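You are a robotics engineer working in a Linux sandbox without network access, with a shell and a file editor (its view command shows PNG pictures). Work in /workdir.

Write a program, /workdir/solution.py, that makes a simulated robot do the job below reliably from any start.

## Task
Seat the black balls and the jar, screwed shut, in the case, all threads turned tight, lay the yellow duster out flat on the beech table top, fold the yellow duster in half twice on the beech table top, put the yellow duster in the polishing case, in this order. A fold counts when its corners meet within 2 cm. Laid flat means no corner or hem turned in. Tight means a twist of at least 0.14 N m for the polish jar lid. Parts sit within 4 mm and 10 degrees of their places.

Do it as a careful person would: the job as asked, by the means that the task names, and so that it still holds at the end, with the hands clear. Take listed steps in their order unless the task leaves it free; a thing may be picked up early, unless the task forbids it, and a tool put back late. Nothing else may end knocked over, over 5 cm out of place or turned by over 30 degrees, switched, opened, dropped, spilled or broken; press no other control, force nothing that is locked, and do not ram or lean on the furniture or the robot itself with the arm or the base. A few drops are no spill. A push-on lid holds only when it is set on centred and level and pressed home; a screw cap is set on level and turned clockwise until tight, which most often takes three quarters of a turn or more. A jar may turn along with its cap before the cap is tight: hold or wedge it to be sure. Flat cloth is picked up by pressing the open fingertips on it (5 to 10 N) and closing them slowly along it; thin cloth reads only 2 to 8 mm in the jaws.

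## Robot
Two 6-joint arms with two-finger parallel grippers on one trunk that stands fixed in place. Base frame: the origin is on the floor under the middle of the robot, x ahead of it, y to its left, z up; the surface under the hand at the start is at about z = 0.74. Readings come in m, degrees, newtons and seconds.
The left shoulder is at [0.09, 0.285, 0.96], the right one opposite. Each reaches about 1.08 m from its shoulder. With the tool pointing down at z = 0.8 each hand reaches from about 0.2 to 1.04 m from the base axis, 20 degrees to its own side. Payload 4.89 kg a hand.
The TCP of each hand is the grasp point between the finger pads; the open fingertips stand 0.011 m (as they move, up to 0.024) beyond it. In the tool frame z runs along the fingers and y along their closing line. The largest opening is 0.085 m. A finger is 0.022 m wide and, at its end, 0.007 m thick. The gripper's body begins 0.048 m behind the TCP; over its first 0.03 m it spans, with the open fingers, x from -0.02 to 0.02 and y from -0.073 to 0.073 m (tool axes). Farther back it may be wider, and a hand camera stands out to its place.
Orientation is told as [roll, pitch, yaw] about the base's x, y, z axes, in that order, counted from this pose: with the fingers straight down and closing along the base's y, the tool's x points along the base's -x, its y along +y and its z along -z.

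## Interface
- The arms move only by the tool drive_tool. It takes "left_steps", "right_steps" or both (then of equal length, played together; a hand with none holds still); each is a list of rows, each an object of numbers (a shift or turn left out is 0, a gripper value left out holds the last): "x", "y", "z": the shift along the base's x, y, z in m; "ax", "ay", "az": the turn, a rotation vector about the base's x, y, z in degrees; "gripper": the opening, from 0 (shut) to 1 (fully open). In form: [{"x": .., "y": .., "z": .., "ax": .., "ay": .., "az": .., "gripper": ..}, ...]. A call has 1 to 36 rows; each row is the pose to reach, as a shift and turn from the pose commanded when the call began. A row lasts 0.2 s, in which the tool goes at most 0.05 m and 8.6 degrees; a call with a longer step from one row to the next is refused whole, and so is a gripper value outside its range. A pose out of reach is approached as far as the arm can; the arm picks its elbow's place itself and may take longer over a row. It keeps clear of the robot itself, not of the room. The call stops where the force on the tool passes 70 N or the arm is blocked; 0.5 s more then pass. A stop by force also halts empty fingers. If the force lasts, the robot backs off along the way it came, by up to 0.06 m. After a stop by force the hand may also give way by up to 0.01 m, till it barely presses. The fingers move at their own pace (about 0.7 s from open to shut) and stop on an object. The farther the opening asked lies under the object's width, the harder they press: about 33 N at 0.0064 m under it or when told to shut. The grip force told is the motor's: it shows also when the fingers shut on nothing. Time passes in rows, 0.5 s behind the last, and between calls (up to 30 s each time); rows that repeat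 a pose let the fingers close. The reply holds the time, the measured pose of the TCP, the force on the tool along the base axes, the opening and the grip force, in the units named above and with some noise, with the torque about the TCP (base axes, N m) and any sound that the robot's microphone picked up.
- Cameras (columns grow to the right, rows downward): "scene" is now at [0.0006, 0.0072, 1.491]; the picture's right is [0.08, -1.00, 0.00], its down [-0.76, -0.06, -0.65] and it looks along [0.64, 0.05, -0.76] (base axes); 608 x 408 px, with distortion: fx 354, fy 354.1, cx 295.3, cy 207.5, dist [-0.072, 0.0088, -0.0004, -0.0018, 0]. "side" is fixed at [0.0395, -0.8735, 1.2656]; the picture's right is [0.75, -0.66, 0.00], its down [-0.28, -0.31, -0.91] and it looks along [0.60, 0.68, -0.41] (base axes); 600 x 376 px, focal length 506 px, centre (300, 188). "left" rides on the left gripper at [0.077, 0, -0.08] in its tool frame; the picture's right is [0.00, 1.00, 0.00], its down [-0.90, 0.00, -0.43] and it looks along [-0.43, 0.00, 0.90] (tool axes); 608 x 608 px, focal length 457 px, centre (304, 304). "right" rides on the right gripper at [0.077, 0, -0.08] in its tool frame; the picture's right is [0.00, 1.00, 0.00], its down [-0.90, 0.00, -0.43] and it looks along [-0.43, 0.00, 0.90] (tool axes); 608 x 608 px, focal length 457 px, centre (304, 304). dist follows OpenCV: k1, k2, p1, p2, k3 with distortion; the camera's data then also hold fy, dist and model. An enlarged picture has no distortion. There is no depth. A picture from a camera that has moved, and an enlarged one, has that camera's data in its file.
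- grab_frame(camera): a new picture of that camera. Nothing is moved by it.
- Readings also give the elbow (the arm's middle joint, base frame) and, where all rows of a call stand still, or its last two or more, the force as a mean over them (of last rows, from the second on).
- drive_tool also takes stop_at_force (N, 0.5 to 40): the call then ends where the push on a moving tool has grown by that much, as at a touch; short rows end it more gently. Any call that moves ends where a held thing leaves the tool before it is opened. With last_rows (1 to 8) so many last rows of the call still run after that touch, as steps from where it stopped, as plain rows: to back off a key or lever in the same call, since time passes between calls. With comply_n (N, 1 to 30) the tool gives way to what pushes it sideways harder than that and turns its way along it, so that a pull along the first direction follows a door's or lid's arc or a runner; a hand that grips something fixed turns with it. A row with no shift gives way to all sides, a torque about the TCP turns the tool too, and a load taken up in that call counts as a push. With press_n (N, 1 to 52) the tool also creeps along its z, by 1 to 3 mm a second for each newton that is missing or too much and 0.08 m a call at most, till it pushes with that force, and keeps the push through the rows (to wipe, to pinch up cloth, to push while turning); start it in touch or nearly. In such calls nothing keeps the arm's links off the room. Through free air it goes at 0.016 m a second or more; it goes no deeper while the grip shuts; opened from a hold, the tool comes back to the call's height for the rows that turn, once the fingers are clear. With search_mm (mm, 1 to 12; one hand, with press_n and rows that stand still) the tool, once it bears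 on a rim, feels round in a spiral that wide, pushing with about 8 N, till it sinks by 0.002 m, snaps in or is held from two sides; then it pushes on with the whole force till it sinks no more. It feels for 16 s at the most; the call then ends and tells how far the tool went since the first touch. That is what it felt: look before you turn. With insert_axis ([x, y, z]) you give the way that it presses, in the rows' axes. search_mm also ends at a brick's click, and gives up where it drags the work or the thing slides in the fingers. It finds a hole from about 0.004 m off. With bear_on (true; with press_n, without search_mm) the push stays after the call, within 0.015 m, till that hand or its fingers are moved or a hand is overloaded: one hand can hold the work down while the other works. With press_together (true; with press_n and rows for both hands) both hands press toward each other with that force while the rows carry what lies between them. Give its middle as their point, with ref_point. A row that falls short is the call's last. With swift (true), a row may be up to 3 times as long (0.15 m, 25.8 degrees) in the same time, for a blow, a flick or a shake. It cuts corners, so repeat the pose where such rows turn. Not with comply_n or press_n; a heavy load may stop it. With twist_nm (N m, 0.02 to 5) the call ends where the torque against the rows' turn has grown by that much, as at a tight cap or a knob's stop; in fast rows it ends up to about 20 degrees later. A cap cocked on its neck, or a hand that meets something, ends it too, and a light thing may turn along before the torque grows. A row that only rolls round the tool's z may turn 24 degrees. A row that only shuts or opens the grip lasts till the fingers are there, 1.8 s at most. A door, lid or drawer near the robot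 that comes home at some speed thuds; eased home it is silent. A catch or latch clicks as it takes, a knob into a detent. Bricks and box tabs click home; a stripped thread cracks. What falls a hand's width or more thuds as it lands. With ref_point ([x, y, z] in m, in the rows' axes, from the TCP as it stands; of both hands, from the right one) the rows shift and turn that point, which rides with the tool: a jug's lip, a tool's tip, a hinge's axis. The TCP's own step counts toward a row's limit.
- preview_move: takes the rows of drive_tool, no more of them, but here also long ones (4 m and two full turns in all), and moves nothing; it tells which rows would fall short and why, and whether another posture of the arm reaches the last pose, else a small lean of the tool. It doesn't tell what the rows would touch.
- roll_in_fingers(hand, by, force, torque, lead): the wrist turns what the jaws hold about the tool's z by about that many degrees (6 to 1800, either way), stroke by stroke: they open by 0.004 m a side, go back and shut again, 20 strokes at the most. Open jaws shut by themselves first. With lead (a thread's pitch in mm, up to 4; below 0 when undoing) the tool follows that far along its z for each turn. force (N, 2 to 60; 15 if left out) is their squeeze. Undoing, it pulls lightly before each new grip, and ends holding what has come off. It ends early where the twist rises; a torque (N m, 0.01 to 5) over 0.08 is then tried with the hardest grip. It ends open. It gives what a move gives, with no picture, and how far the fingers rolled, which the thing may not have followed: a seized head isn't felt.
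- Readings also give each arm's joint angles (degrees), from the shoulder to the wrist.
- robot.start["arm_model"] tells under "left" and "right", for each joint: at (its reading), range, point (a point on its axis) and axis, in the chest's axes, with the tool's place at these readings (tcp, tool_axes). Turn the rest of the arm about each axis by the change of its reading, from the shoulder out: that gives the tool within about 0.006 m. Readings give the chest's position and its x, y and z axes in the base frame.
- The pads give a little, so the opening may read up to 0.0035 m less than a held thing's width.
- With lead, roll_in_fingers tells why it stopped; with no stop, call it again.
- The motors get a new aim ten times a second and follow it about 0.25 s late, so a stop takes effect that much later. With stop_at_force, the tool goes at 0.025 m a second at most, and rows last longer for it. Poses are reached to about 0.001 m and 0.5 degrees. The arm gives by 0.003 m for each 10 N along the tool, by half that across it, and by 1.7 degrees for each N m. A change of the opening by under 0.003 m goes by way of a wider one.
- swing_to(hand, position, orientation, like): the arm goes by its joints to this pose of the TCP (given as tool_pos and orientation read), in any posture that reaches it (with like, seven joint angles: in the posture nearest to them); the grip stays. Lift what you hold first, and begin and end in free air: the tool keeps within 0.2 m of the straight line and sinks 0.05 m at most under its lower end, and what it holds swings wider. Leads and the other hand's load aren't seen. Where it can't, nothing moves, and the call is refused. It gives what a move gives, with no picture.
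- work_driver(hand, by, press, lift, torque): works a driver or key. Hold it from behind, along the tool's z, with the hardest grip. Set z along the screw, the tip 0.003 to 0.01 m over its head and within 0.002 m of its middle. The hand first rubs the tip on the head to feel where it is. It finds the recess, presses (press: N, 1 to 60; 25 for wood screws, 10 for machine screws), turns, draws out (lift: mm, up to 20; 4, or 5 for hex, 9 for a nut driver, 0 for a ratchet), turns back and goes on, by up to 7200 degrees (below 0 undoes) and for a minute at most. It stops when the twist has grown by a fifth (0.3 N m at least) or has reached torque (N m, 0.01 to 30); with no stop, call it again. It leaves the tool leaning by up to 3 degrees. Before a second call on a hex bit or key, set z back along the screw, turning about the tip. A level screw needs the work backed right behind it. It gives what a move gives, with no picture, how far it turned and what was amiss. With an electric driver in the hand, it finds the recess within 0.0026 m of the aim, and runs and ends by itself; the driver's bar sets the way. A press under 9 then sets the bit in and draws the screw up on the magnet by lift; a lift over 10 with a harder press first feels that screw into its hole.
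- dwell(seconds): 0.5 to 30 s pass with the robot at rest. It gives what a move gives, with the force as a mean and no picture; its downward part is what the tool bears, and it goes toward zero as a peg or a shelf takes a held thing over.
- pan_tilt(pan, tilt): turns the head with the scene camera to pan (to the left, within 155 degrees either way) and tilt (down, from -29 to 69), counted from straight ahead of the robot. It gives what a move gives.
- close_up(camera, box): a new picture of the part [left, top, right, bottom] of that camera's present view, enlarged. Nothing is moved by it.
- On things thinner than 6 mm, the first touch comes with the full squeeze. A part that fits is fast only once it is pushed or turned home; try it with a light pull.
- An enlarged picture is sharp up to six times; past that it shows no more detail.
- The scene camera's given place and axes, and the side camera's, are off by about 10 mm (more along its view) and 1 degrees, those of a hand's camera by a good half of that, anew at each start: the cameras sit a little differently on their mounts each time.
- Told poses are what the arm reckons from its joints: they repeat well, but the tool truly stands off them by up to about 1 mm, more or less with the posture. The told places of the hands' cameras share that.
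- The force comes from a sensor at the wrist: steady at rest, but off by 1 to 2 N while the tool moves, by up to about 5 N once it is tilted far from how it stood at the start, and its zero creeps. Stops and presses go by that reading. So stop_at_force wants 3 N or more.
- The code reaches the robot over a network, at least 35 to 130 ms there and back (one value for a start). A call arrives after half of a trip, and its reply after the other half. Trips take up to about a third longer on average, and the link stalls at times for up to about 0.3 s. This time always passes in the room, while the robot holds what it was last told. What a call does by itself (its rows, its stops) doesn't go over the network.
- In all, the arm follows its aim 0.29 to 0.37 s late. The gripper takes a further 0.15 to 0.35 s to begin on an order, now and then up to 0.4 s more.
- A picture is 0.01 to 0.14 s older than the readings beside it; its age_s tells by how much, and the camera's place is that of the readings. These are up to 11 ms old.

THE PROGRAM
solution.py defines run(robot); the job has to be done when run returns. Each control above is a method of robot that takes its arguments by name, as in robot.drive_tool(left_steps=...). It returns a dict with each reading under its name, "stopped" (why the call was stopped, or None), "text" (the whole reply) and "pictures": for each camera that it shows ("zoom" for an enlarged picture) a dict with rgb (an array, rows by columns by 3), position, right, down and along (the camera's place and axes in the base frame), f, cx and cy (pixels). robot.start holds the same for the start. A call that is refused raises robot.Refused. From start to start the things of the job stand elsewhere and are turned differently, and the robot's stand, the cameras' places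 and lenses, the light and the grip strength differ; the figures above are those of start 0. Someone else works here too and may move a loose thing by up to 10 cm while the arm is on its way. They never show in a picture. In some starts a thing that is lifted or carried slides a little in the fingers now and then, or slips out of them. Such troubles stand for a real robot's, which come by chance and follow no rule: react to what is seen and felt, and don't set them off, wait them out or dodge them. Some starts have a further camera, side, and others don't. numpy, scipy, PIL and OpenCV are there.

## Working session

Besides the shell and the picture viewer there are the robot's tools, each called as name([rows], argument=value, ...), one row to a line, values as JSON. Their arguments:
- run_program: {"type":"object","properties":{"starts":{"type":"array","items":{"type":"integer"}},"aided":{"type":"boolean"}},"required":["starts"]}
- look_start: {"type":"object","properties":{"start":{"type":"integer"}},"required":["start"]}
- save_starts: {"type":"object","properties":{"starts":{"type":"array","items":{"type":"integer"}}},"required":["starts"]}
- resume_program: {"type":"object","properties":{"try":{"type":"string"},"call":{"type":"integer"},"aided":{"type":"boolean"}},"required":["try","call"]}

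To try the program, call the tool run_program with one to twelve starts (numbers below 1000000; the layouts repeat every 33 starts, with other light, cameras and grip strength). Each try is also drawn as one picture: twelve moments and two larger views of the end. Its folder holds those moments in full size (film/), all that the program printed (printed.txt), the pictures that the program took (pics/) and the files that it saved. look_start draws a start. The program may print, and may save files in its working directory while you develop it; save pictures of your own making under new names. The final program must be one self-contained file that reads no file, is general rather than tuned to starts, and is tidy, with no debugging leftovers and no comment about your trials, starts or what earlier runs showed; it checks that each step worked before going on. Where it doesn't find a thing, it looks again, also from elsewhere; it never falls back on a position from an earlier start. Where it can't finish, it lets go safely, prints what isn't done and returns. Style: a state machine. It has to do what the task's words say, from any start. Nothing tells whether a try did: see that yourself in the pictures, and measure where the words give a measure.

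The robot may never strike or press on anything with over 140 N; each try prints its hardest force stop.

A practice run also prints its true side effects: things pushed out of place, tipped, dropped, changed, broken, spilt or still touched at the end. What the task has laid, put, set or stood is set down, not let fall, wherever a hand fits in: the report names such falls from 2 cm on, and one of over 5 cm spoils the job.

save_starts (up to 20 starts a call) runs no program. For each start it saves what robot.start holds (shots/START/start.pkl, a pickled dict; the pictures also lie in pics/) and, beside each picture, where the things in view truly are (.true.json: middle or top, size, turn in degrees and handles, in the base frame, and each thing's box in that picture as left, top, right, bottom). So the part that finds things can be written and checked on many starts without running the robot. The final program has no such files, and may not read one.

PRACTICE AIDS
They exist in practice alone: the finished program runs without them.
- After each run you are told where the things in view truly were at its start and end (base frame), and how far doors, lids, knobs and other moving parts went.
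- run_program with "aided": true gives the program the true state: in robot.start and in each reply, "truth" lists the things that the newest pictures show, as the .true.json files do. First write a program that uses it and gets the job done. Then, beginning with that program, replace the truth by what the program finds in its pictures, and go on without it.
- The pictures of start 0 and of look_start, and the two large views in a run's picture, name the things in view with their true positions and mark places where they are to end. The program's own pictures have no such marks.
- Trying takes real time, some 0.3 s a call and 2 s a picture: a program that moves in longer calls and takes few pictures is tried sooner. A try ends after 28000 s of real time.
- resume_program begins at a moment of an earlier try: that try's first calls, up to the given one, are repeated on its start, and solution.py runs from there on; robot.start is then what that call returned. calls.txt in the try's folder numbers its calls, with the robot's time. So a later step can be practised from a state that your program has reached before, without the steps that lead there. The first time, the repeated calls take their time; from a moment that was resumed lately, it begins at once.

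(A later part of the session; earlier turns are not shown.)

```bash
cd /workdir && cat src/g_parts.py src/j_job.py src/dbg.py
```

```text
# ---------------------------------------------------------------- balls, jar and lid

Grasp = namedtuple("Grasp", "hand yaw seat_yaw pitch offset")
SNUG, TIGHT, UNDO = 0.18, 0.26, 0.42
LAST_TURN = 18


def half_stroke(pitch):
    """How far either way a hand swings round the lid; pitched, it soon upsets its own torque reading."""
    return np.clip(360 / max(pitch, 1), 15, 40)


class Packer:
    """Seats the balls and the jar in the case and screws the lid on."""

    def __init__(self, bench):
        self.bench, self.rig = bench, bench.rig
        self.misled = []

    def seats(self, part):
        return self.bench.case.to_base(SOCKETS_AT if part is BALL else [POCKET_AT])

    def free_seats(self, view, part):
        foot = part.seated - THREAD_DEPTH * (part is LID)
        return [seat for seat in self.seats(part)
                if all(distance(place, seat) > part.play for place in find_marks(view, part, seat, 0.04, foot))]

    def loose(self, view, part, centre, half):
        """The places, as (x, y, height of the foot), of such parts that are not in their seats."""
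        bench, places = self.bench, []
        for seen in find_marks(view, part, centre, half):
            pixel = view.project(above(seen, part.mark))
            local = bench.case.to_local(view.ground(pixel, CASE_HEIGHT + part.mark))
            if (abs(local - TRAY_AT) < TRAY_HALF).all():
                foot = CASE_FLOOR
            elif (abs(local) < CASE_HALF).all():
                foot = CASE_HEIGHT
            else:
                foot = REST_LIFT if part is BALL and on_rest(view, seen) else 0.0
            place = view.ground(pixel, foot + part.mark)
            in_seat = cdist([view.ground(pixel, part.seated + part.mark)], self.seats(part)).min() < part.play
            false = sum(distance(place, point) < 0.008 for point in self.misled) >= 2
            if not in_seat and not false and distance(bench.on_table(place, 0.0), place) < 0.01:
                places.append(np.r_[place, foot])
        return places

    def find(self, part):
        """A loose part's place, with a close view of it."""
        bench = self.bench
        for wide in bench.search_views():
            for rough in self.loose(wide, part, wide.ground(wide.centre), 0.5):
                view = bench.overview(rough, 0.26)
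                DBG.pics[-1]["tag"] = "find " + part.name  #DBG
                places = self.loose(view, part, rough, 0.14)
                if places:
                    return places[0], view
        self.misled = []
        raise Missing(f"no loose {part.name} is in sight")

    @staticmethod
    def holding(part, place, yaw, pitch, offset=0.0):
        """The pose in which the fingers hold a part whose foot is at this place."""
        tips = above(place[:2] + offset * heading(yaw), place[2] + part.tips + FINGER_HALF_WIDTH * np.sin(np.radians(pitch)))
        return pose_with(UP * tip_length(part.width), tips, yaw, pitch * heading(yaw))

    def room_around(self, part, place, view):
        """A function that tells how far points lie from whatever stands beside a part."""
        case = self.bench.case
        plan = Plan(view, place, 0.1, 0.001, place[2] + 0.006)
        body = np.vstack([above(ring(place, part.width * 0.58 + 0.004), place[2] + rise) for rise in (0, part.height)])
        others = plan.seen & ((abs(plan.red - 0.05) > 0.18) | (abs(plan.yellow - 0.02) > 0.22)) & (plan.red > -0.5)
        others &= ~plan.inside(hull(view.ground(view.project(body), place[2] + 0.006)))
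        others = ndimage.binary_opening(others | (plan.red < -0.5) & (place[2] != REST_LIFT), iterations=2)
        if place[2] + part.tips < CASE_HEIGHT:
            tray = plan.inside(case.to_base(TRAY_AT + rectangle(TRAY_HALF)))
            others |= plan.inside(case.to_base(rectangle(CASE_HALF))) & ~tray
        room = (ndimage.distance_transform_edt(~others) - ndimage.distance_transform_edt(others)) * plan.scale
        return lambda points: plan.at(room, points)

    def least_pitch(self, arm, part, start, end):
        """The pitch that an arm needs to hold a part at two places, each given with its yaw, or None."""
        for pitch in range(0, 31, 2):
            swings = (half_stroke(pitch), -half_stroke(pitch) - LAST_TURN) if part is LID else (0,)
            stations = [start] + [(end[0], end[1] + swing) for swing in swings]
            if all(arm.spare(raised(self.holding(part, *station, pitch), rise)) >= 0
                   for station in stations for rise in (0, 0.06 * (station is start or part is not LID))):
                return pitch
        return None

    def plan_grasp(self, part, place, seat, view):
        """The grasp that has room for the fingers and reaches both the part and its seat with the least pitch."""
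        room, case = self.room_around(part, place, view), self.bench.case
        fingers = np.array([(x, side * (part.width / 2 + y)) for x in np.linspace(-1, 1, 5) * FINGER_HALF_WIDTH
                            for y in (0.002, 0.008, 0.014, 0.02) for side in (1, -1)])
        corner, step = (jar_corner(view, place), 60) if part is JAR else (case.angle, 15)
        choices = []
        for (hand, arm), angle in itertools.product(self.rig.arms.items(), range(0, 360, step)):
            turn = wrap(corner + angle - arm.azimuth(place))
            yaw, out = arm.azimuth(place) + turn, arm.azimuth(seat)
            seat_yaw = out + (LAST_TURN / 2 if part is LID else wrap(case.angle - out, 60))
            pitch = self.least_pitch(arm, part, (place, yaw), (seat, seat_yaw))
            if pitch is not None:
                for offset in (0.0, 0.0065, -0.0065) if part is BALL else (0.0,):
                    clear = room(Frame(place[:2], yaw).to_base(fingers + (offset, 0))).min()
                    cost = pitch / 10 + abs(turn) / 120 + distance(arm.base[:2], seat[:2]) + 220 * abs(offset)
                    choices.append((cost - 200 * min(clear, 0.015) + 5 * (clear <= 0),
                                    Grasp(hand, yaw, seat_yaw, pitch, offset)))
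        if not choices:
            raise Setback(f"the {part.name} is out of reach")
        return min(choices)[1]

    def pick(self, part, seat):
        """Closes a hand on a loose part; returns the grasp and the part's place."""
        rig = self.rig
        place, view = self.find(part)
        grasp = self.plan_grasp(part, place, seat, view)
        hand = grasp.hand
        DBG.log("grasp", part.name, place, *grasp)  #DBG
        rig.travel({hand: raised(self.holding(part, place, grasp.yaw, grasp.pitch), 0.06)}, width=part.width + 0.016)
        places = self.loose(rig.view(hand), part, place, 0.06)
        DBG.pics[-1]["tag"] = "hover " + part.name; DBG.log("hover", *places)  #DBG
        if not places or distance(places[0], place) > 0.004:
            self.misled.append(place[:2])
            raise Setback(f"the {part.name} is no longer where it was seen")
        pose = self.holding(part, places[0], grasp.yaw, grasp.pitch, grasp.offset)
        rig.move(hand, raised(pose, 0.03), pace=0.02)
        if rig.follow({hand: [pose]}, pace=0.004, stop_at_force=5):
            if rig.pose(hand)[2] > pose[2] + 0.004:
                raise Setback(f"the fingers met something beside the {part.name}")
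            rig.move(hand, raised(rig.pose(hand), 0.001))
        rig.grip([hand], part.width + 0.006, part.width, 0, 0)
        self.check_hold(hand, part)
        return grasp, places[0]

    def check_hold(self, hand, part):
        if not -0.0045 < self.rig.width(hand) - part.width < 0.003:
            raise Setback(f"the {part.name} is not held as it should be")

    def carry(self, part, grasp, place, goal):
        """Takes a held part from its place to another, gently and just clear of what may stand on the way."""
        rig, case = self.rig, self.bench.case
        tall = [(socket, BALL_RADIUS, BALL.seated + BALL.height) for socket in SOCKETS_AT]
        tall += [] if part is JAR else [(POCKET_AT, 0.025, JAR.seated + JAR_HEIGHT)]

        def clearance(local):
            heights = [height for centre, radius, height in tall
                       if distance(local, centre) < radius + part.width / 2 + 0.035]
            jar_may_be_loose = part is BALL and (abs(local) > CASE_HALF - 0.01).any()
            return max(max(heights, default=CASE_HEIGHT) + 0.007, (JAR_HEIGHT + 0.003) * jar_may_be_loose)

        points = np.linspace(place[:2], goal[:2], int(distance(place[:2], goal[:2]) / 0.015) + 2)
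        yaws = np.linspace(rig.pose(grasp.hand)[3], grasp.seat_yaw, len(points))
        stations = [(np.r_[point, clearance(case.to_local(point))], yaw) for point, yaw in zip(points, yaws)]
        way = [self.holding(part, *station, grasp.pitch, grasp.offset) for station in [*stations, (goal, yaws[-1])]]
        rig.move(grasp.hand, *way, pace=0.016)
        self.check_hold(grasp.hand, part)

    def bring(self, part, seat, rim):
        """Picks a part up and holds it just over its seat's rim; one that has slid is set aside instead."""
        goal = np.r_[seat, rim + 0.005]
        grasp, place = self.pick(part, goal)
        before = self.rig.view(grasp.hand)
        DBG.pics[-1]["tag"] = "held " + part.name  #DBG
        self.carry(part, grasp, place, goal)
        slide = slide_between(before, self.rig.view(grasp.hand), above(ring(place, part.radius + 0.002), place[2] + part.mark))
        DBG.pics[-1]["tag"] = "brought " + part.name  #DBG
        if slide > 4.5 and part is not BALL:
            self.set_aside(part, grasp, seat)
            raise Setback(f"the {part.name} slid in the fingers")
        return grasp

    def set_aside(self, part, grasp, seat):
        """Stands a part in the tray, where it can be gripped anew."""
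        self.carry(part, grasp, seat, np.r_[self.bench.case.to_base(TRAY_AT + (0.03, 0)), CASE_FLOOR + 0.015])
        self.rig.touch(grasp.hand, 0.025)
        self.leave(grasp.hand, part)

    def leave(self, hand, part):
        rig = self.rig
        rig.grip([hand], part.width + 0.004, part.width + 0.014)
        rig.move(hand, raised(rig.pose(hand), 0.04), pace=0.02)

    def seat_balls(self):
        """Seats one ball; tells whether both were in already."""
        free = self.free_seats(self.bench.see_case(), BALL)
        if free:
            hand = self.bring(BALL, free[0], CASE_HEIGHT).hand
            self.rig.touch(hand, 0.03)
            self.leave(hand, BALL)
        return not free

    def seat_jar(self):
        """Seats the jar; tells whether it was in already."""
        rig = self.rig
        free = self.free_seats(self.bench.see_case(), JAR)
        if not free:
            return True
        grasp = self.bring(JAR, free[0], CASE_HEIGHT)
        hand, home = grasp.hand, self.holding(JAR, np.r_[free[0], JAR.seated], grasp.seat_yaw, grasp.pitch)
        rig.touch(hand, 0.025, force=12)
        DBG.log("jar over home", rig.pose(hand)[:3] - home[:3])  #DBG
        if rig.pose(hand)[2] > home[2] + 0.006:
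            rig.call("drive_tool", **{hand + "_steps": [{"z": 0.0}] * 4}, press_n=12, search_mm=4, insert_axis=[0, 0, -1])
            DBG.log("jar over home", rig.pose(hand)[:3] - home[:3])  #DBG
        if rig.pose(hand)[2] > home[2] + 0.008:
            self.set_aside(JAR, grasp, place_of(TIP, rig.pose(hand)))
            raise Setback("the jar does not enter its pocket")
        self.leave(hand, JAR)
        return False

    def righting_plan(self, jar, foot):
        """The hand and the poses that take the fallen jar across its corners, lift it and bring its neck up."""
        choices, grip = [], UP * (tip_length(FALLEN_JAR.width) + FALLEN_JAR.tips - FALLEN_JAR.mark)
        stations = divided(np.array([(0, FALLEN_JAR.mark), (0, 0.05), (1, 0.05), (1, 0.03)]))
        for (hand, arm), (roll, lean), turn in itertools.product(self.rig.arms.items(), ((180, -28), (0, -58)),
                                                                 range(-150, 151, 30)):
            yaw = arm.azimuth(jar.origin) + wrap(jar.angle + roll - arm.azimuth(jar.origin))
            route = [pose_with(grip, above(jar.origin, foot + height), yaw + share * turn,
                               (lean + 86 * share) * heading(jar.angle + share * turn)) for share, height in stations]
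            if min(map(arm.spare, route)) > 0 and all(arm.wrist_is_clear(pose, 0.1) for pose in route):
                choices.append((abs(turn) - lean + 300 * distance(arm.base[:2], jar.origin), hand, route))
        if not choices:
            raise Setback("the fallen jar is out of reach")
        return min(choices, key=lambda choice: choice[0])[1:]

    def right_jar(self):
        """Stands the jar up where it has fallen over."""
        rig = self.rig
        place, view = self.find(FALLEN_JAR)
        hand, route = self.righting_plan(fallen_jar_frame(view, place), place[2])
        rig.travel({hand: route[4]}, width=FALLEN_JAR.width + 0.016)
        rig.follow({hand: route[:1]}, pace=0.004, stop_at_force=5)
        rig.grip([hand], FALLEN_JAR.width + 0.006, FALLEN_JAR.width, 0, 0)
        self.check_hold(hand, FALLEN_JAR)
        rig.move(hand, *route[4:], pace=0.016)
        rig.touch(hand, 0.03)
        self.leave(hand, FALLEN_JAR)

    def swing(self, grasp, seat, turn, rows, **options):
        """Swings the hand round the jar's axis until it is turned this far from its middle posture."""
        yaws = np.linspace(self.rig.pose(grasp.hand)[3], grasp.seat_yaw + turn, rows + 1)[1:]
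        way = [self.holding(LID, np.r_[seat, LID.seated + 0.001], yaw, grasp.pitch) for yaw in yaws]
        return self.rig.follow({grasp.hand: way}, **options)

    def stroke(self, grasp, seat, sense, twist):
        """Grips the lid anew and turns it, clockwise for a sense of -1; tells how far, and if it came to a stop."""
        rig, hand, turn = self.rig, grasp.hand, sense * half_stroke(grasp.pitch)
        rig.grip([hand], LID.width + 0.012)
        self.swing(grasp, seat, -0.9 * turn, 12)
        self.swing(grasp, seat, -turn, 1)
        rig.grip([hand], LID.width, 0)
        self.check_hold(hand, LID)
        start = rig.pose(hand)[3]
        stopped = self.swing(grasp, seat, turn, 14, press_n=6, insert_axis=[0, 0, -1], twist_nm=twist)
        return abs(rig.pose(hand)[3] - start), bool(stopped)

    def tighten(self, grasp, seat):
        """Turns the lid on slowly, pressing so that the case stays put; tells whether the twist came to be tight."""
        lever = above(seat, LID.seated) - self.rig.pose(grasp.hand)[:3]
        rows = [{"az": -max(row, 0.0)} for row in range(-8, LAST_TURN + 1)]
        stopped = self.rig.call("drive_tool", **{grasp.hand + "_steps": rows}, ref_point=lever.tolist(),
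                                press_n=16, insert_axis=[0, 0, -1], twist_nm=TIGHT)["stopped"]
        return "torque" in (stopped or "")

    def screw_lid(self):
        """Sets the lid on the jar, which the pocket keeps from turning, and screws it tight."""
        rig = self.rig
        view = self.bench.see_case()
        seat, on_jar = self.seats(LID)[0], not self.free_seats(view, LID)
        if on_jar:
            place = np.r_[seat, LID.seated]
            grasp = self.plan_grasp(LID, place, place, view)
            rig.travel({grasp.hand: self.holding(LID, place, grasp.seat_yaw, grasp.pitch)}, 0.14, LID.width + 0.02)
        else:
            grasp = self.bring(LID, seat, JAR.seated + JAR_HEIGHT)
            rig.touch(grasp.hand, 0.014, force=8)
        turned, stroke = 0.0, 2 * half_stroke(grasp.pitch)
        for _ in range(int(800 / stroke)):
            turn, stopped = self.stroke(grasp, seat, -1, SNUG)
            turned += turn
            DBG.log("turned", turned, stopped)  #DBG
            if stopped and self.tighten(grasp, seat):
                break
            turned += LAST_TURN * stopped
        else:
            raise Setback("the lid does not come tight")
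        if turned < 260 and not on_jar:
            for _ in range(int((turned + 120) / stroke)):
                self.stroke(grasp, seat, 1, UNDO)
            raise Setback("the lid came to a stop too early")
        self.leave(grasp.hand, LID)
        return not self.free_seats(self.bench.see_case(), LID)


# ---------------------------------------------------------------- the state machine

class State(enum.Enum):
    """The states, each with what it sees to and how often it may be entered."""
    FIND_TABLE = ("finding the table", 4)
    CALIBRATE = ("measuring the hand cameras", 5)
    SURVEY = ("finding the case", 5)
    BALLS = ("seating the balls", 16)
    JAR = ("seating the jar", 14)
    RIGHT_JAR = ("standing the jar up", 5)
    LID = ("screwing the jar shut", 10)
    INSPECT = ("looking at the duster", 170)
    SPREAD = ("laying the duster flat", 110)
    FOLD_ONCE = ("the first fold", 14)
    FOLD_TWICE = ("the second fold", 24)
    STOW = ("putting the duster in the case", 20)
    CHECK = ("the last check", 5)
    DONE = ("nothing", 1)


AFTER_SETBACK = {State.RIGHT_JAR: State.JAR, State.SPREAD: State.INSPECT, State.FOLD_ONCE: State.INSPECT,
                 State.FOLD_TWICE: State.INSPECT, State.STOW: State.INSPECT}


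class Job:
    """Runs the states; each has a method of its name that makes one attempt and returns the next state."""

    def __init__(self, robot):
        self.rig = Rig(robot)
        self.bench = Bench(self.rig)
        self.packer, self.folder = Packer(self.bench), Folder(self.bench)
        self.shape = None

    def find_table(self, attempt):
        self.bench.find_table(attempt)
        return State.CALIBRATE

    def calibrate(self, attempt):
        self.bench.calibrate(attempt)
        return State.SURVEY

    def survey(self, attempt):
        self.bench.survey(attempt)
        return State.BALLS

    def balls(self, _):
        return State.JAR if self.packer.seat_balls() else State.BALLS

    def jar(self, _):
        try:
            return State.LID if self.packer.seat_jar() else State.JAR
        except Missing:
            return State.RIGHT_JAR

    def right_jar(self, _):
        self.packer.right_jar()
        return State.JAR

    def lid(self, _):
        return State.INSPECT if self.packer.screw_lid() else State.LID

    def inspect(self, _):
        folder, folds = self.folder, len(self.folder.spines)
        self.shape = folder.see()
        if not folder.is_neat(self.shape):
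            return State.SPREAD
        if folds == 2:
            return State.CHECK if folder.is_stowed(self.shape) else State.STOW
        if min(map(folder.room_by_case, self.shape.outline[::10])) < 0.005:
            return State.SPREAD
        return State.FOLD_TWICE if folds else State.FOLD_ONCE

    def spread(self, _):
        self.folder.spread(self.shape)
        return State.INSPECT

    def fold_once(self, _):
        if not self.folder.square(self.shape):
            self.folder.fold_once(self.shape)
        return State.INSPECT

    def fold_twice(self, _):
        self.folder.fold_twice(self.shape)
        return State.INSPECT

    def stow(self, _):
        self.bench.see_case()
        self.folder.stow(self.shape)
        return State.INSPECT

    def check(self, _):
        view = self.bench.see_case()
        if self.packer.free_seats(view, BALL):
            return State.BALLS
        return State.JAR if self.packer.free_seats(view, LID) else State.DONE

    def let_go(self):
        """Sets down whatever the hands still hold, the duster well inside the table, and lifts them clear."""
        rig = self.rig
        holding = [hand for hand in HANDS if rig.width(hand) > 0.0005
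                   and (rig.width(hand) < 0.01 or rig.readings[hand + "_grip_force"] > 5)]
        with contextlib.suppress(Setback, rig.robot.Refused):
            poses = {hand: rig.pose(hand) for hand in holding if rig.width(hand) < 0.01}
            if any(pose[2] > TABLE_Z + 0.04 for pose in poses.values()):
                middle = np.mean([pose[:2] for pose in poses.values()], axis=0)
                shift = self.bench.on_table(middle, 0.24) - middle
                rig.travel({hand: rig.arms[hand].lifted(np.r_[above(pose[:2] + shift, 0), pose[3], 0, 0], 0.09)
                            for hand, pose in poses.items()}, 0.3)
        for hand in HANDS:
            with contextlib.suppress(rig.robot.Refused):
                if hand in holding:
                    rig.touch(hand, rig.pose(hand)[2] - TABLE_Z)
        for hand in HANDS:
            with contextlib.suppress(rig.robot.Refused):
                if rig.pose(hand)[2] < TABLE_Z + 0.1:
                    rig.follow({hand: [raised(rig.pose(hand), 0.002)] * 3}, width=rig.width(hand) + 0.016)
                    self.folder.fingers.withdraw([hand])

    def run(self):
        state, visits = State.FIND_TABLE, Counter()
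        state = getattr(self, "first", state)  #DBG
        while state is not State.DONE and visits[state] < state.value[1]:
            visits[state] += 1
            DBG.log("STATE", state.name); DBG.hook(self, state)  #DBG
            try:
                state = getattr(self, state.name.lower())(visits[state] - 1)
            except (Setback, self.rig.robot.Refused) as trouble:
                print(f"Setback in {state.value[0]}: {trouble}")
                DBG.note(setback=str(trouble))  #DBG
                self.let_go()
                state = AFTER_SETBACK.get(state, state)
        with contextlib.suppress(Setback, self.rig.robot.Refused):
            self.rig.travel({})
        print("The job is done." if state is State.DONE else f"Not done: {state.value[0]} and what follows it.")


def run(robot):
    Job(robot).run()

class _Dbg:
    def __init__(s):
        import time
        s.time=time; s.t0=time.time(); s.n=0; s.pics=[]; s.f=None; s.rig=None; s.tag=''; s.snaps={}; s.on=False
    def log(s,*a):
        if not s.on: return
        if s.f is None: s.f=open('log.txt','w')
        def f(x):
            if isinstance(x,np.ndarray): return str(np.round(x.astype(float),4).tolist())
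            if isinstance(x,(float,np.floating)): return '%.4f'%x
            return str(x)
        s.f.write('#%d t%s '%(s.n,s.rig.readings['time'] if s.rig else 0)+' '.join(f(x) for x in a)+'\n'); s.f.flush()
    def call(s,rig,name,args,reply):
        s.rig=rig; s.n+=1; s.on=True
        if name in('grab_frame','close_up'):
            for c,p in reply['pictures'].items():
                q=dict(p); q['rgb']=cv2.imencode('.png',p['rgb'])[1]
                cam=args['camera']
                s.pics.append(dict(n=s.n,tag=s.tag,cam=cam,pic=q,pose=rig.pose(cam) if cam in HANDS else None,mount=rig.mounts[cam].copy() if cam in HANDS else None,truth=reply.get('truth'),t=rig.readings['time']))
            s.log('  .',name,args,'pic',len(s.pics)-1)
        else:
            hs=[h for h in HANDS if h+'_steps' in args or args.get('hand')==h]
            s.log('  .',name,{k:(len(v) if 'steps' in k else v) for k,v in args.items()},*[x for h in hs for x in (h[0],np.round(rig.pose(h),4)[:3],np.round(rig.pose(h)[3:],1),'w',rig.width(h),'g',rig.readings[h+'_grip_force'],'F',rig.force(h),'Tz',rig.readings[h+'_ft_torque'][2])],'|'.join(l for l in reply['text'].split('\n') if not l.startswith(('time','left_','right_','chest','head','left joints','right joints')))[:330])
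    def hook(s,*a): pass
    def truth(s,name,key='centre'):
        return [t for t in (s.rig.readings.get('truth') or []) if t['name']==name and key in t]
    def cloth(s,tag):
        for t in s.truth('yellow duster'): s.log('TRUE',tag,t['own_corners'],'open',t['lies_open'],'top',t['top_z'],{k:v for k,v in t.items() if k not in('own_corners','lies_open','top_z','name','centre','corners','box')})
    def snap(s,f):
        b=f.bench; fr=lambda x:x and (x.origin.tolist(),x.angle)
        s.snaps[s.n]=dict(spines=[float(x) for x in f.spines],table=fr(b.table),half=b.half.tolist(),case=fr(b.case),site=fr(f.site),place=None if f.place is None else f.place.tolist(),mounts={h:m.tolist() for h,m in b.rig.mounts.items()},model=b.rig.readings['arm_model'])
    def save(s):
        import pickle
        s.log('real seconds',s.time.time()-s.t0,'cpu',s.time.process_time())
        pickle.dump(s.pics,open('pics.pkl','wb')); pickle.dump(s.snaps,open('snaps.pkl','wb'))
DBG=_Dbg()
_K={0: [0.62, 0.368, 0.743, 0.08], 1: [0.674, 0.459, 0.743, 0.08], 2: [0.786, 0.46, 0.793, 0.13], 3: [0.77, 0.311, 0.843, 0.03], 4: [0.774, 0.408, 0.793, 0.08], 5: [0.658, 0.503, 0.793, 0.13], 6: [0.647, 0.259, 0.693, -0.02], 7: [0.69, 0.392, 0.743, 0.03], 8: [0.831, 0.384, 0.843, 0.03], 9: [0.693, 0.479, 0.743, 0.08], 10: [0.912, -0.26, 0.688, -0.504], 11: [0.645, 0.368, 0.743, 0.03], 12: [0.776, 0.351, 0.793, 0.03], 13: [0.79, 0.256, 0.893, -0.12], 14: [0.801, 0.355, 0.843, 0.08], 15: [0.78, 0.345, 0.793, -0.02], 16: [0.67, 0.233, 0.743, -0.07], 17: [0.577, 0.387, 0.643, 0.03], 18: [0.696, 0.377, 0.843, 0.03], 19: [0.682, 0.378, 0.743, 0.03], 20: [0.851, 0.407, 0.893, 0.13], 21: [0.577, 0.402, 0.693, 0.08], 22: [0.745, 0.397, 0.793, 0.08], 23: [0.611, 0.491, 0.743, 0.18], 24: [0.85, 0.206, 0.893, -0.12], 25: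 [0.857, 0.317, 0.893, -0.02], 26: [0.657, 0.451, 0.793, 0.13], 27: [0.666, 0.38, 0.743, 0.13], 28: [0.823, 0.329, 0.843, 0.03], 29: [0.717, 0.453, 0.743, 0.13], 30: [0.717, 0.471, 0.743, 0.13], 31: [0.896, 0.485, 0.943, 0.13], 32: [0.694, 0.302, 0.743, -0.07]}
def WHICH(robot):
    T=robot.start['truth']; q=[t['centre'][:2] for t in T if t['name']=='yellow duster'][0]+[(t.get('centre') or t['top'])[:2] for t in T if t['name']=='beech table top'][0]
    return min(_K,key=lambda k:distance(_K[k],q))
def RESTORE(robot,sn):
    robot.start.setdefault('arm_model',sn['model'])
    r=robot.dwell(seconds=0.5)
    for k,v in r.items(): robot.start.setdefault(k,v)
    rig=Rig(robot); DBG.rig=rig; DBG.on=True; b=Bench(rig); f=Folder(b)
    b.table=Frame(*sn['table']); b.half=np.array(sn['half']); b.case=Frame(*sn['case']); rig.facing=b.table.angle
    f.site=sn['site'] and Frame(*sn['site']); f.place=sn['place'] and np.array(sn['place'])
    rig.mounts={h:np.array(m) for h,m in sn['mounts'].items()}; b.calibrated=set(HANDS)
    f.spines=sn.get('spines',[])
    return rig,b,f
DBG.seen={}; DBG.flips={}
def _note(**k): DBG.seen.update(k); DBG.log('NOTE',*[x for a,b in k.items() for x in (a,np.array(b) if isinstance(b,list) else b)])
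DBG.note=_note
def _widths(hands): DBG.log("NOTE widths",*[DBG.rig.width(h) for h in hands]); DBG.seen.setdefault('widths',[]).append([DBG.rig.width(h) for h in hands])
def _pic(hand,tag): DBG.rig.view(hand); DBG.pics[-1]['tag']=tag; DBG.cloth(tag)
DBG.widths=_widths; DBG.pic=_pic
def _zoom(point,cam='scene',half=0.2,lab=''):
    rig=DBG.rig
    if cam not in DBG.flips: DBG.flips[cam]=View(rig.call('grab_frame',camera=cam)['pictures'][cam]); DBG.pics[-1]['tag']='x'
    v=DBG.flips[cam]; q=above(point,0.02); u=v.project(q); r=half*v.picture['f']/distance(q,v.picture['position']); H,W=v.rgb.shape[:2]
    rig.call('close_up',camera=cam,box=[int(max(0,u[0]-r)),int(max(0,u[1]-.7*r)),int(min(W-1,u[0]+r)),int(min(H-1,u[1]+.7*r))]); DBG.pics[-1].update(tag='zoom',lab=lab); DBG.cloth('zoom '+lab)
DBG.zoom=_zoom
```

```bash
cd /workdir && cat src/h_fingers.py
```

```text
# ---------------------------------------------------------------- handling cloth

# A hold closes the fingers along a bearing: astride a point or, with a sweep, one finger from that point to the other.
# It then takes the point through its stops: rows of x, y, height over the table, turn, and lean in x and y.
Hold = namedtuple("Hold", "point closing sweep stops")
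Move = namedtuple("Move", "cost routes")
PINCH_FORCE, STROKE_FORCE = 7, 5
PINCH_WIDTH, EDGE_WIDTH, SLIDE_WIDTH = 0.036, 0.045, 0.08
ONE_LAYER, TWO_LAYERS = 0.0013, 0.0018


def stop(point, height, turn=0.0, lean=(0.0, 0.0)):
    return np.r_[point, height, turn, lean]


def carried(point, first, way):
    """The stops of a point that rides with a frame through a list of frames and heights."""
    turns = np.unwrap([0] + [frame.angle - first.angle for frame, _ in way], period=360)[1:]
    return [stop(frame.to_base(first.to_local(point)), height, turn) for (frame, height), turn in zip(way, turns)]


def cheapest(moves):
    return min(filter(None, moves), key=lambda move: move.cost, default=None)


def lower_tip(yaw, lean, width):
    """The end, in tool axes, of the lower pad of a hand that leans along its closing line."""
    return np.array([0.0, -np.sign(heading(yaw + 90) @ lean) * width / 2, tip_length(width)])


class Fingers:
    """Plans and makes the moves of one or both hands on cloth."""

    def __init__(self, rig):
        self.rig = rig

    def postures(self, hand, hold, slack, tilts):
        """The poses in which a hand can begin a hold, each with its cost and the tilt that it keeps."""
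        arm, postures = self.rig.arms[hand], []
        azimuths = [arm.azimuth(point) for point in (hold.point, hold.stops[-1])]
        for turn, side, tilt in itertools.product(range(-slack, slack + 1, 15), (90, -90), tilts):
            yaw = azimuths[0] + wrap(hold.closing + side + turn - azimuths[0])
            wound = max(abs(yaw - azimuths[0]), abs(yaw + hold.stops[-1][3] - azimuths[1]))
            middle = above(hold.point + hold.sweep / 2 * heading(hold.closing + turn), 0.0)
            pose = arm.pitching(TIP, middle, yaw, tilt) if wound < 155 else None
            if pose is not None:
                postures.append((abs(turn) / 25 + np.linalg.norm(pose[4:]) / 20 + (wound / 140) ** 3, pose, tilt))
        return postures

    def route(self, hand, hold, first, tilt):
        """A hold's poses: open, closed, and through its stops; None if one is out of reach."""
        arm, line = self.rig.arms[hand], heading(first[3] + 90)
        sweep = hold.sweep * np.sign(line @ heading(hold.closing))
        poses = [first, shifted(first, sweep / 2 * line)]
        for x, y, height, turn, *lean in divided(hold.stops):
            yaw = first[3] + turn
            point = above((x, y) + sweep * heading(yaw + 90), height)
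            if height < 0.021 and not any(lean):
                pose = arm.pitching(TIP, point, yaw, tilt, 44)
            else:
                pose = arm.leaning(TIP, point, yaw, lean + tilt * heading(yaw), 76)
            if pose is None or np.linalg.norm(pose[4:]) > 50 + 60 * height:
                return None
            poses.append(pose)
        return [raised(pose, FINGER_HALF_WIDTH * np.sin(np.radians(np.linalg.norm(pose[4:])))) for pose in poses]

    def plan(self, holds, slack=0):
        """The cheapest move that gives one or two holds to the hands, or None."""
        tilts = (0,) if len(holds) == 1 else (0, 10, -10, 20, -20)
        postures = {(hand, index): self.postures(hand, hold, slack, tilts)
                    for hand in HANDS for index, hold in enumerate(holds)}

        @functools.cache
        def route(hand, index, choice):
            return self.route(hand, holds[index], *postures[hand, index][choice][1:])

        def best(hands):
            options = [[(posture[0], hand, index, choice) for choice, posture in enumerate(postures[hand, index])]
                       for index, hand in enumerate(hands)]
            for picks in sorted(itertools.product(*options), key=lambda picks: sum(pick[0] for pick in picks))[:250]:
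                routes = {pick[1]: route(*pick[1:]) for pick in picks}
                if all(routes.values()) and (len(holds) == 1 or all(
                        self.rig.gap(dict(zip(routes, poses))) > 0.02 for poses in zip(*routes.values()))):
                    leans = [distance(poses[-1][4:], hold.stops[-1][4:])
                             for poses, hold in zip(routes.values(), holds)]
                    return Move(sum(pick[0] for pick in picks) + sum(leans) / 30, routes)
            return None

        return cheapest(map(best, itertools.permutations(HANDS, len(holds))))

    def edge_plan(self, approach, stops):
        """A move that leads the lower fingertip under an edge and takes that through some stops, or None."""
        moves, lean = [], stops[0][4:]
        for hand, arm in self.rig.arms.items():
            yaw = arm.azimuth(approach[0]) + wrap(bearing(lean) + 90 - arm.azimuth(approach[0]), 180)
            route = [pose_with(lower_tip(yaw, lean, EDGE_WIDTH), point, yaw, lean) for point in approach]
            route += [pose_with(TIP, above(row, row[2]), yaw + row[3], row[4:]) for row in divided(stops, 2)]
            spare = min(map(arm.spare, route))
            if spare > 0 and arm.wrist_is_clear(route[0]):
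                moves.append(Move(-spare, {hand: route}))
        return cheapest(moves)

    def slide_plan(self, start, end, turn, lag):
        """A move that keeps both open fingertips on the table between two points, and overturns by a lag; or None."""
        moves = []
        for (hand, arm), roll in itertools.product(self.rig.arms.items(), range(-60, 61, 15)):
            yaw = arm.azimuth(start) + roll - (turn + lag) / 2
            route = [arm.pitching(UP * tip_length(SLIDE_WIDTH), above(point, 0.0), yaw + angle)
                     for point, angle in ((start, 0), (end, turn + lag), (end, turn))]
            if all(pose is not None for pose in route):
                lean = sum(np.linalg.norm(pose[4:]) for pose in route[:2])
                moves.append(Move(lean / 25 + abs(roll) / 300, {hand: route}))
        return cheapest(moves)

    def hover(self, poses, width, height=0.12):
        """Brings the hands over these poses."""
        self.rig.travel({hand: self.rig.arms[hand].lifted(pose, height) for hand, pose in poses.items()}, height, width)

    def press(self, hands, force, depth=0.035):
        for hand in hands:
            self.rig.touch(hand, depth)
        self.rig.call("drive_tool", **{hand + "_steps": [{"z": 0.0}] * 5 for hand in hands}, press_n=force)

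    def land(self, move, width, force, floor=0.0):
        """Presses the fingertips on the cloth where a move begins; it may lie this high over the table."""
        if move is None:
            raise Setback("the duster lies out of reach")
        poses = {hand: raised(route[0], floor) for hand, route in move.routes.items()}
        self.hover(poses, width)
        self.rig.move_all({hand: [raised(pose, 0.04), raised(pose, 0.014)] for hand, pose in poses.items()}, pace=0.025)
        self.press(poses, force, floor + 0.035)

    def rub(self, shifts, widths, force):
        """Takes the pressed fingertips slowly from one opening to another while the hands shift."""
        shares, steps = np.r_[np.linspace(0, 1, 12), 1], {}
        for hand, shift in shifts.items():
            pose = self.rig.pose(hand)
            steps[hand + "_steps"] = [self.rig.row(pose, shifted(pose, late * shift), np.interp(share, (0, 1), widths))
                                      for late, share in itertools.pairwise(shares)]
        if self.rig.call("drive_tool", **steps, press_n=force)["stopped"]:
            self.rig.grip(shifts, widths[1], widths[1], press_n=force)

    def begin(self, move, widths, force, floor=0.0):
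        self.land(move, widths[0], force, floor)
        self.rub({hand: route[1] - route[0] for hand, route in move.routes.items()}, widths, force)
        self.rig.follow({hand: [raised(self.rig.pose(hand), 0.007)] for hand in move.routes}, pace=0.002)

    def pinch(self, move, width, floor=0.0, force=PINCH_FORCE):
        self.begin(move, (width, 0.0), force, floor)
        self.check_hold(move.routes)

    def check_hold(self, hands, least=ONE_LAYER):
        DBG.widths(hands)  #DBG
        if min(map(self.rig.width, hands)) < least:
            raise Setback("the fingers have no hold of the duster")

    def clamp(self, move):
        """Brings the lower finger up under an overhanging edge, and takes hold."""
        (hand, route), = move.routes.items()
        self.hover({hand: route[0]}, EDGE_WIDTH)
        self.rig.move(hand, raised(route[0], 0.04), route[0], pace=0.02)
        self.rig.move(hand, *route[1:3], pace=0.007)
        self.close_down(hand)

    def close_down(self, hand):
        """Shuts the upper finger on the lower one, which keeps its place."""
        pose = self.rig.pose(hand)
        yaw, lean = pose[3], pose[4:]
        anchor = raised(place_of(lower_tip(yaw, lean, EDGE_WIDTH), pose), 0.001)
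        rows = [self.rig.row(pose, pose_with(lower_tip(yaw, lean, width), anchor, yaw, lean), width)
                for width in np.r_[np.linspace(EDGE_WIDTH, 0, 10), 0, 0]]
        self.rig.call("drive_tool", **{hand + "_steps": rows})

    def drag(self, routes):
        """Takes the pressed fingertips along these routes from where they are, and lifts them off."""
        rig = self.rig
        rig.follow({hand: [shifted(rig.pose(hand), pose - route[0]) for pose in route[1:]]
                    for hand, route in routes.items()}, pace=0.012, turn_pace=5, press_n=STROKE_FORCE)
        self.withdraw(routes)

    def slide(self, move, width):
        self.land(move, width, STROKE_FORCE, floor=0.01)
        self.drag(move.routes)

    def carry(self, move, first=2, last=None, pace=0.025):
        self.rig.move_all({hand: route[first:last] for hand, route in move.routes.items()}, pace=pace)
        if last:
            self.check_hold(move.routes)

    def stretch(self, move, slack):
        """Draws the hands apart until the held hem is taut; returns the move, widened to match."""
        rig = self.rig
        poses = {hand: rig.pose(hand) for hand in HANDS}
        out = {hand: unit(place_of(TIP, poses[hand]) - place_of(TIP, poses[OTHER[hand]])) for hand in HANDS}
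        taut = rig.follow({hand: [shifted(poses[hand], out[hand] * slack / 2)] for hand in HANDS},
                          pace=0.002, stop_at_force=3)
        gain = distance(rig.pose("left")[:3], poses["left"][:3]) - 0.004 * bool(taut)
        return move._replace(routes={hand: [shifted(pose, gain * out[hand]) for pose in route]
                                     for hand, route in move.routes.items()})

    def withdraw(self, hands):
        rig = self.rig
        rig.follow({hand: [rig.arms[hand].lifted(rig.pose(hand), 0.1)] for hand in hands}, pace=0.02)

    def brush_off(self, shifts, rise):
        """Opens the fingers a little and shifts them off the cloth, which lays the held part down."""
        rig = self.rig
        rig.follow({hand: [raised(rig.pose(hand), rise / 3)] * 3 for hand in shifts}, width=0.016)
        ends = {hand: shifted(rig.pose(hand), np.r_[shift, rise]) for hand, shift in shifts.items()}
        rig.follow({hand: [rig.arms[hand].lifted(end, 0)] for hand, end in ends.items()}, pace=0.01)
        self.withdraw(shifts)

    def unpinch(self, move, width):
        """Makes a move's last leg pressed on the cloth and opens on the way, which draws the pinched folds flat."""
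        shifts = {}
        for hand, route in move.routes.items():
            step, line = route[-4] - route[-5], heading(route[-5][3] + 90)
            shifts[hand] = np.r_[line * np.copysign(math.hypot(*step[:2]), line @ step[:2]), step[2:]]
        self.press(shifts, STROKE_FORCE)
        self.rub(shifts, (0.004, width + 0.004), STROKE_FORCE)
        self.drag({hand: route[-4:] for hand, route in move.routes.items()})
```

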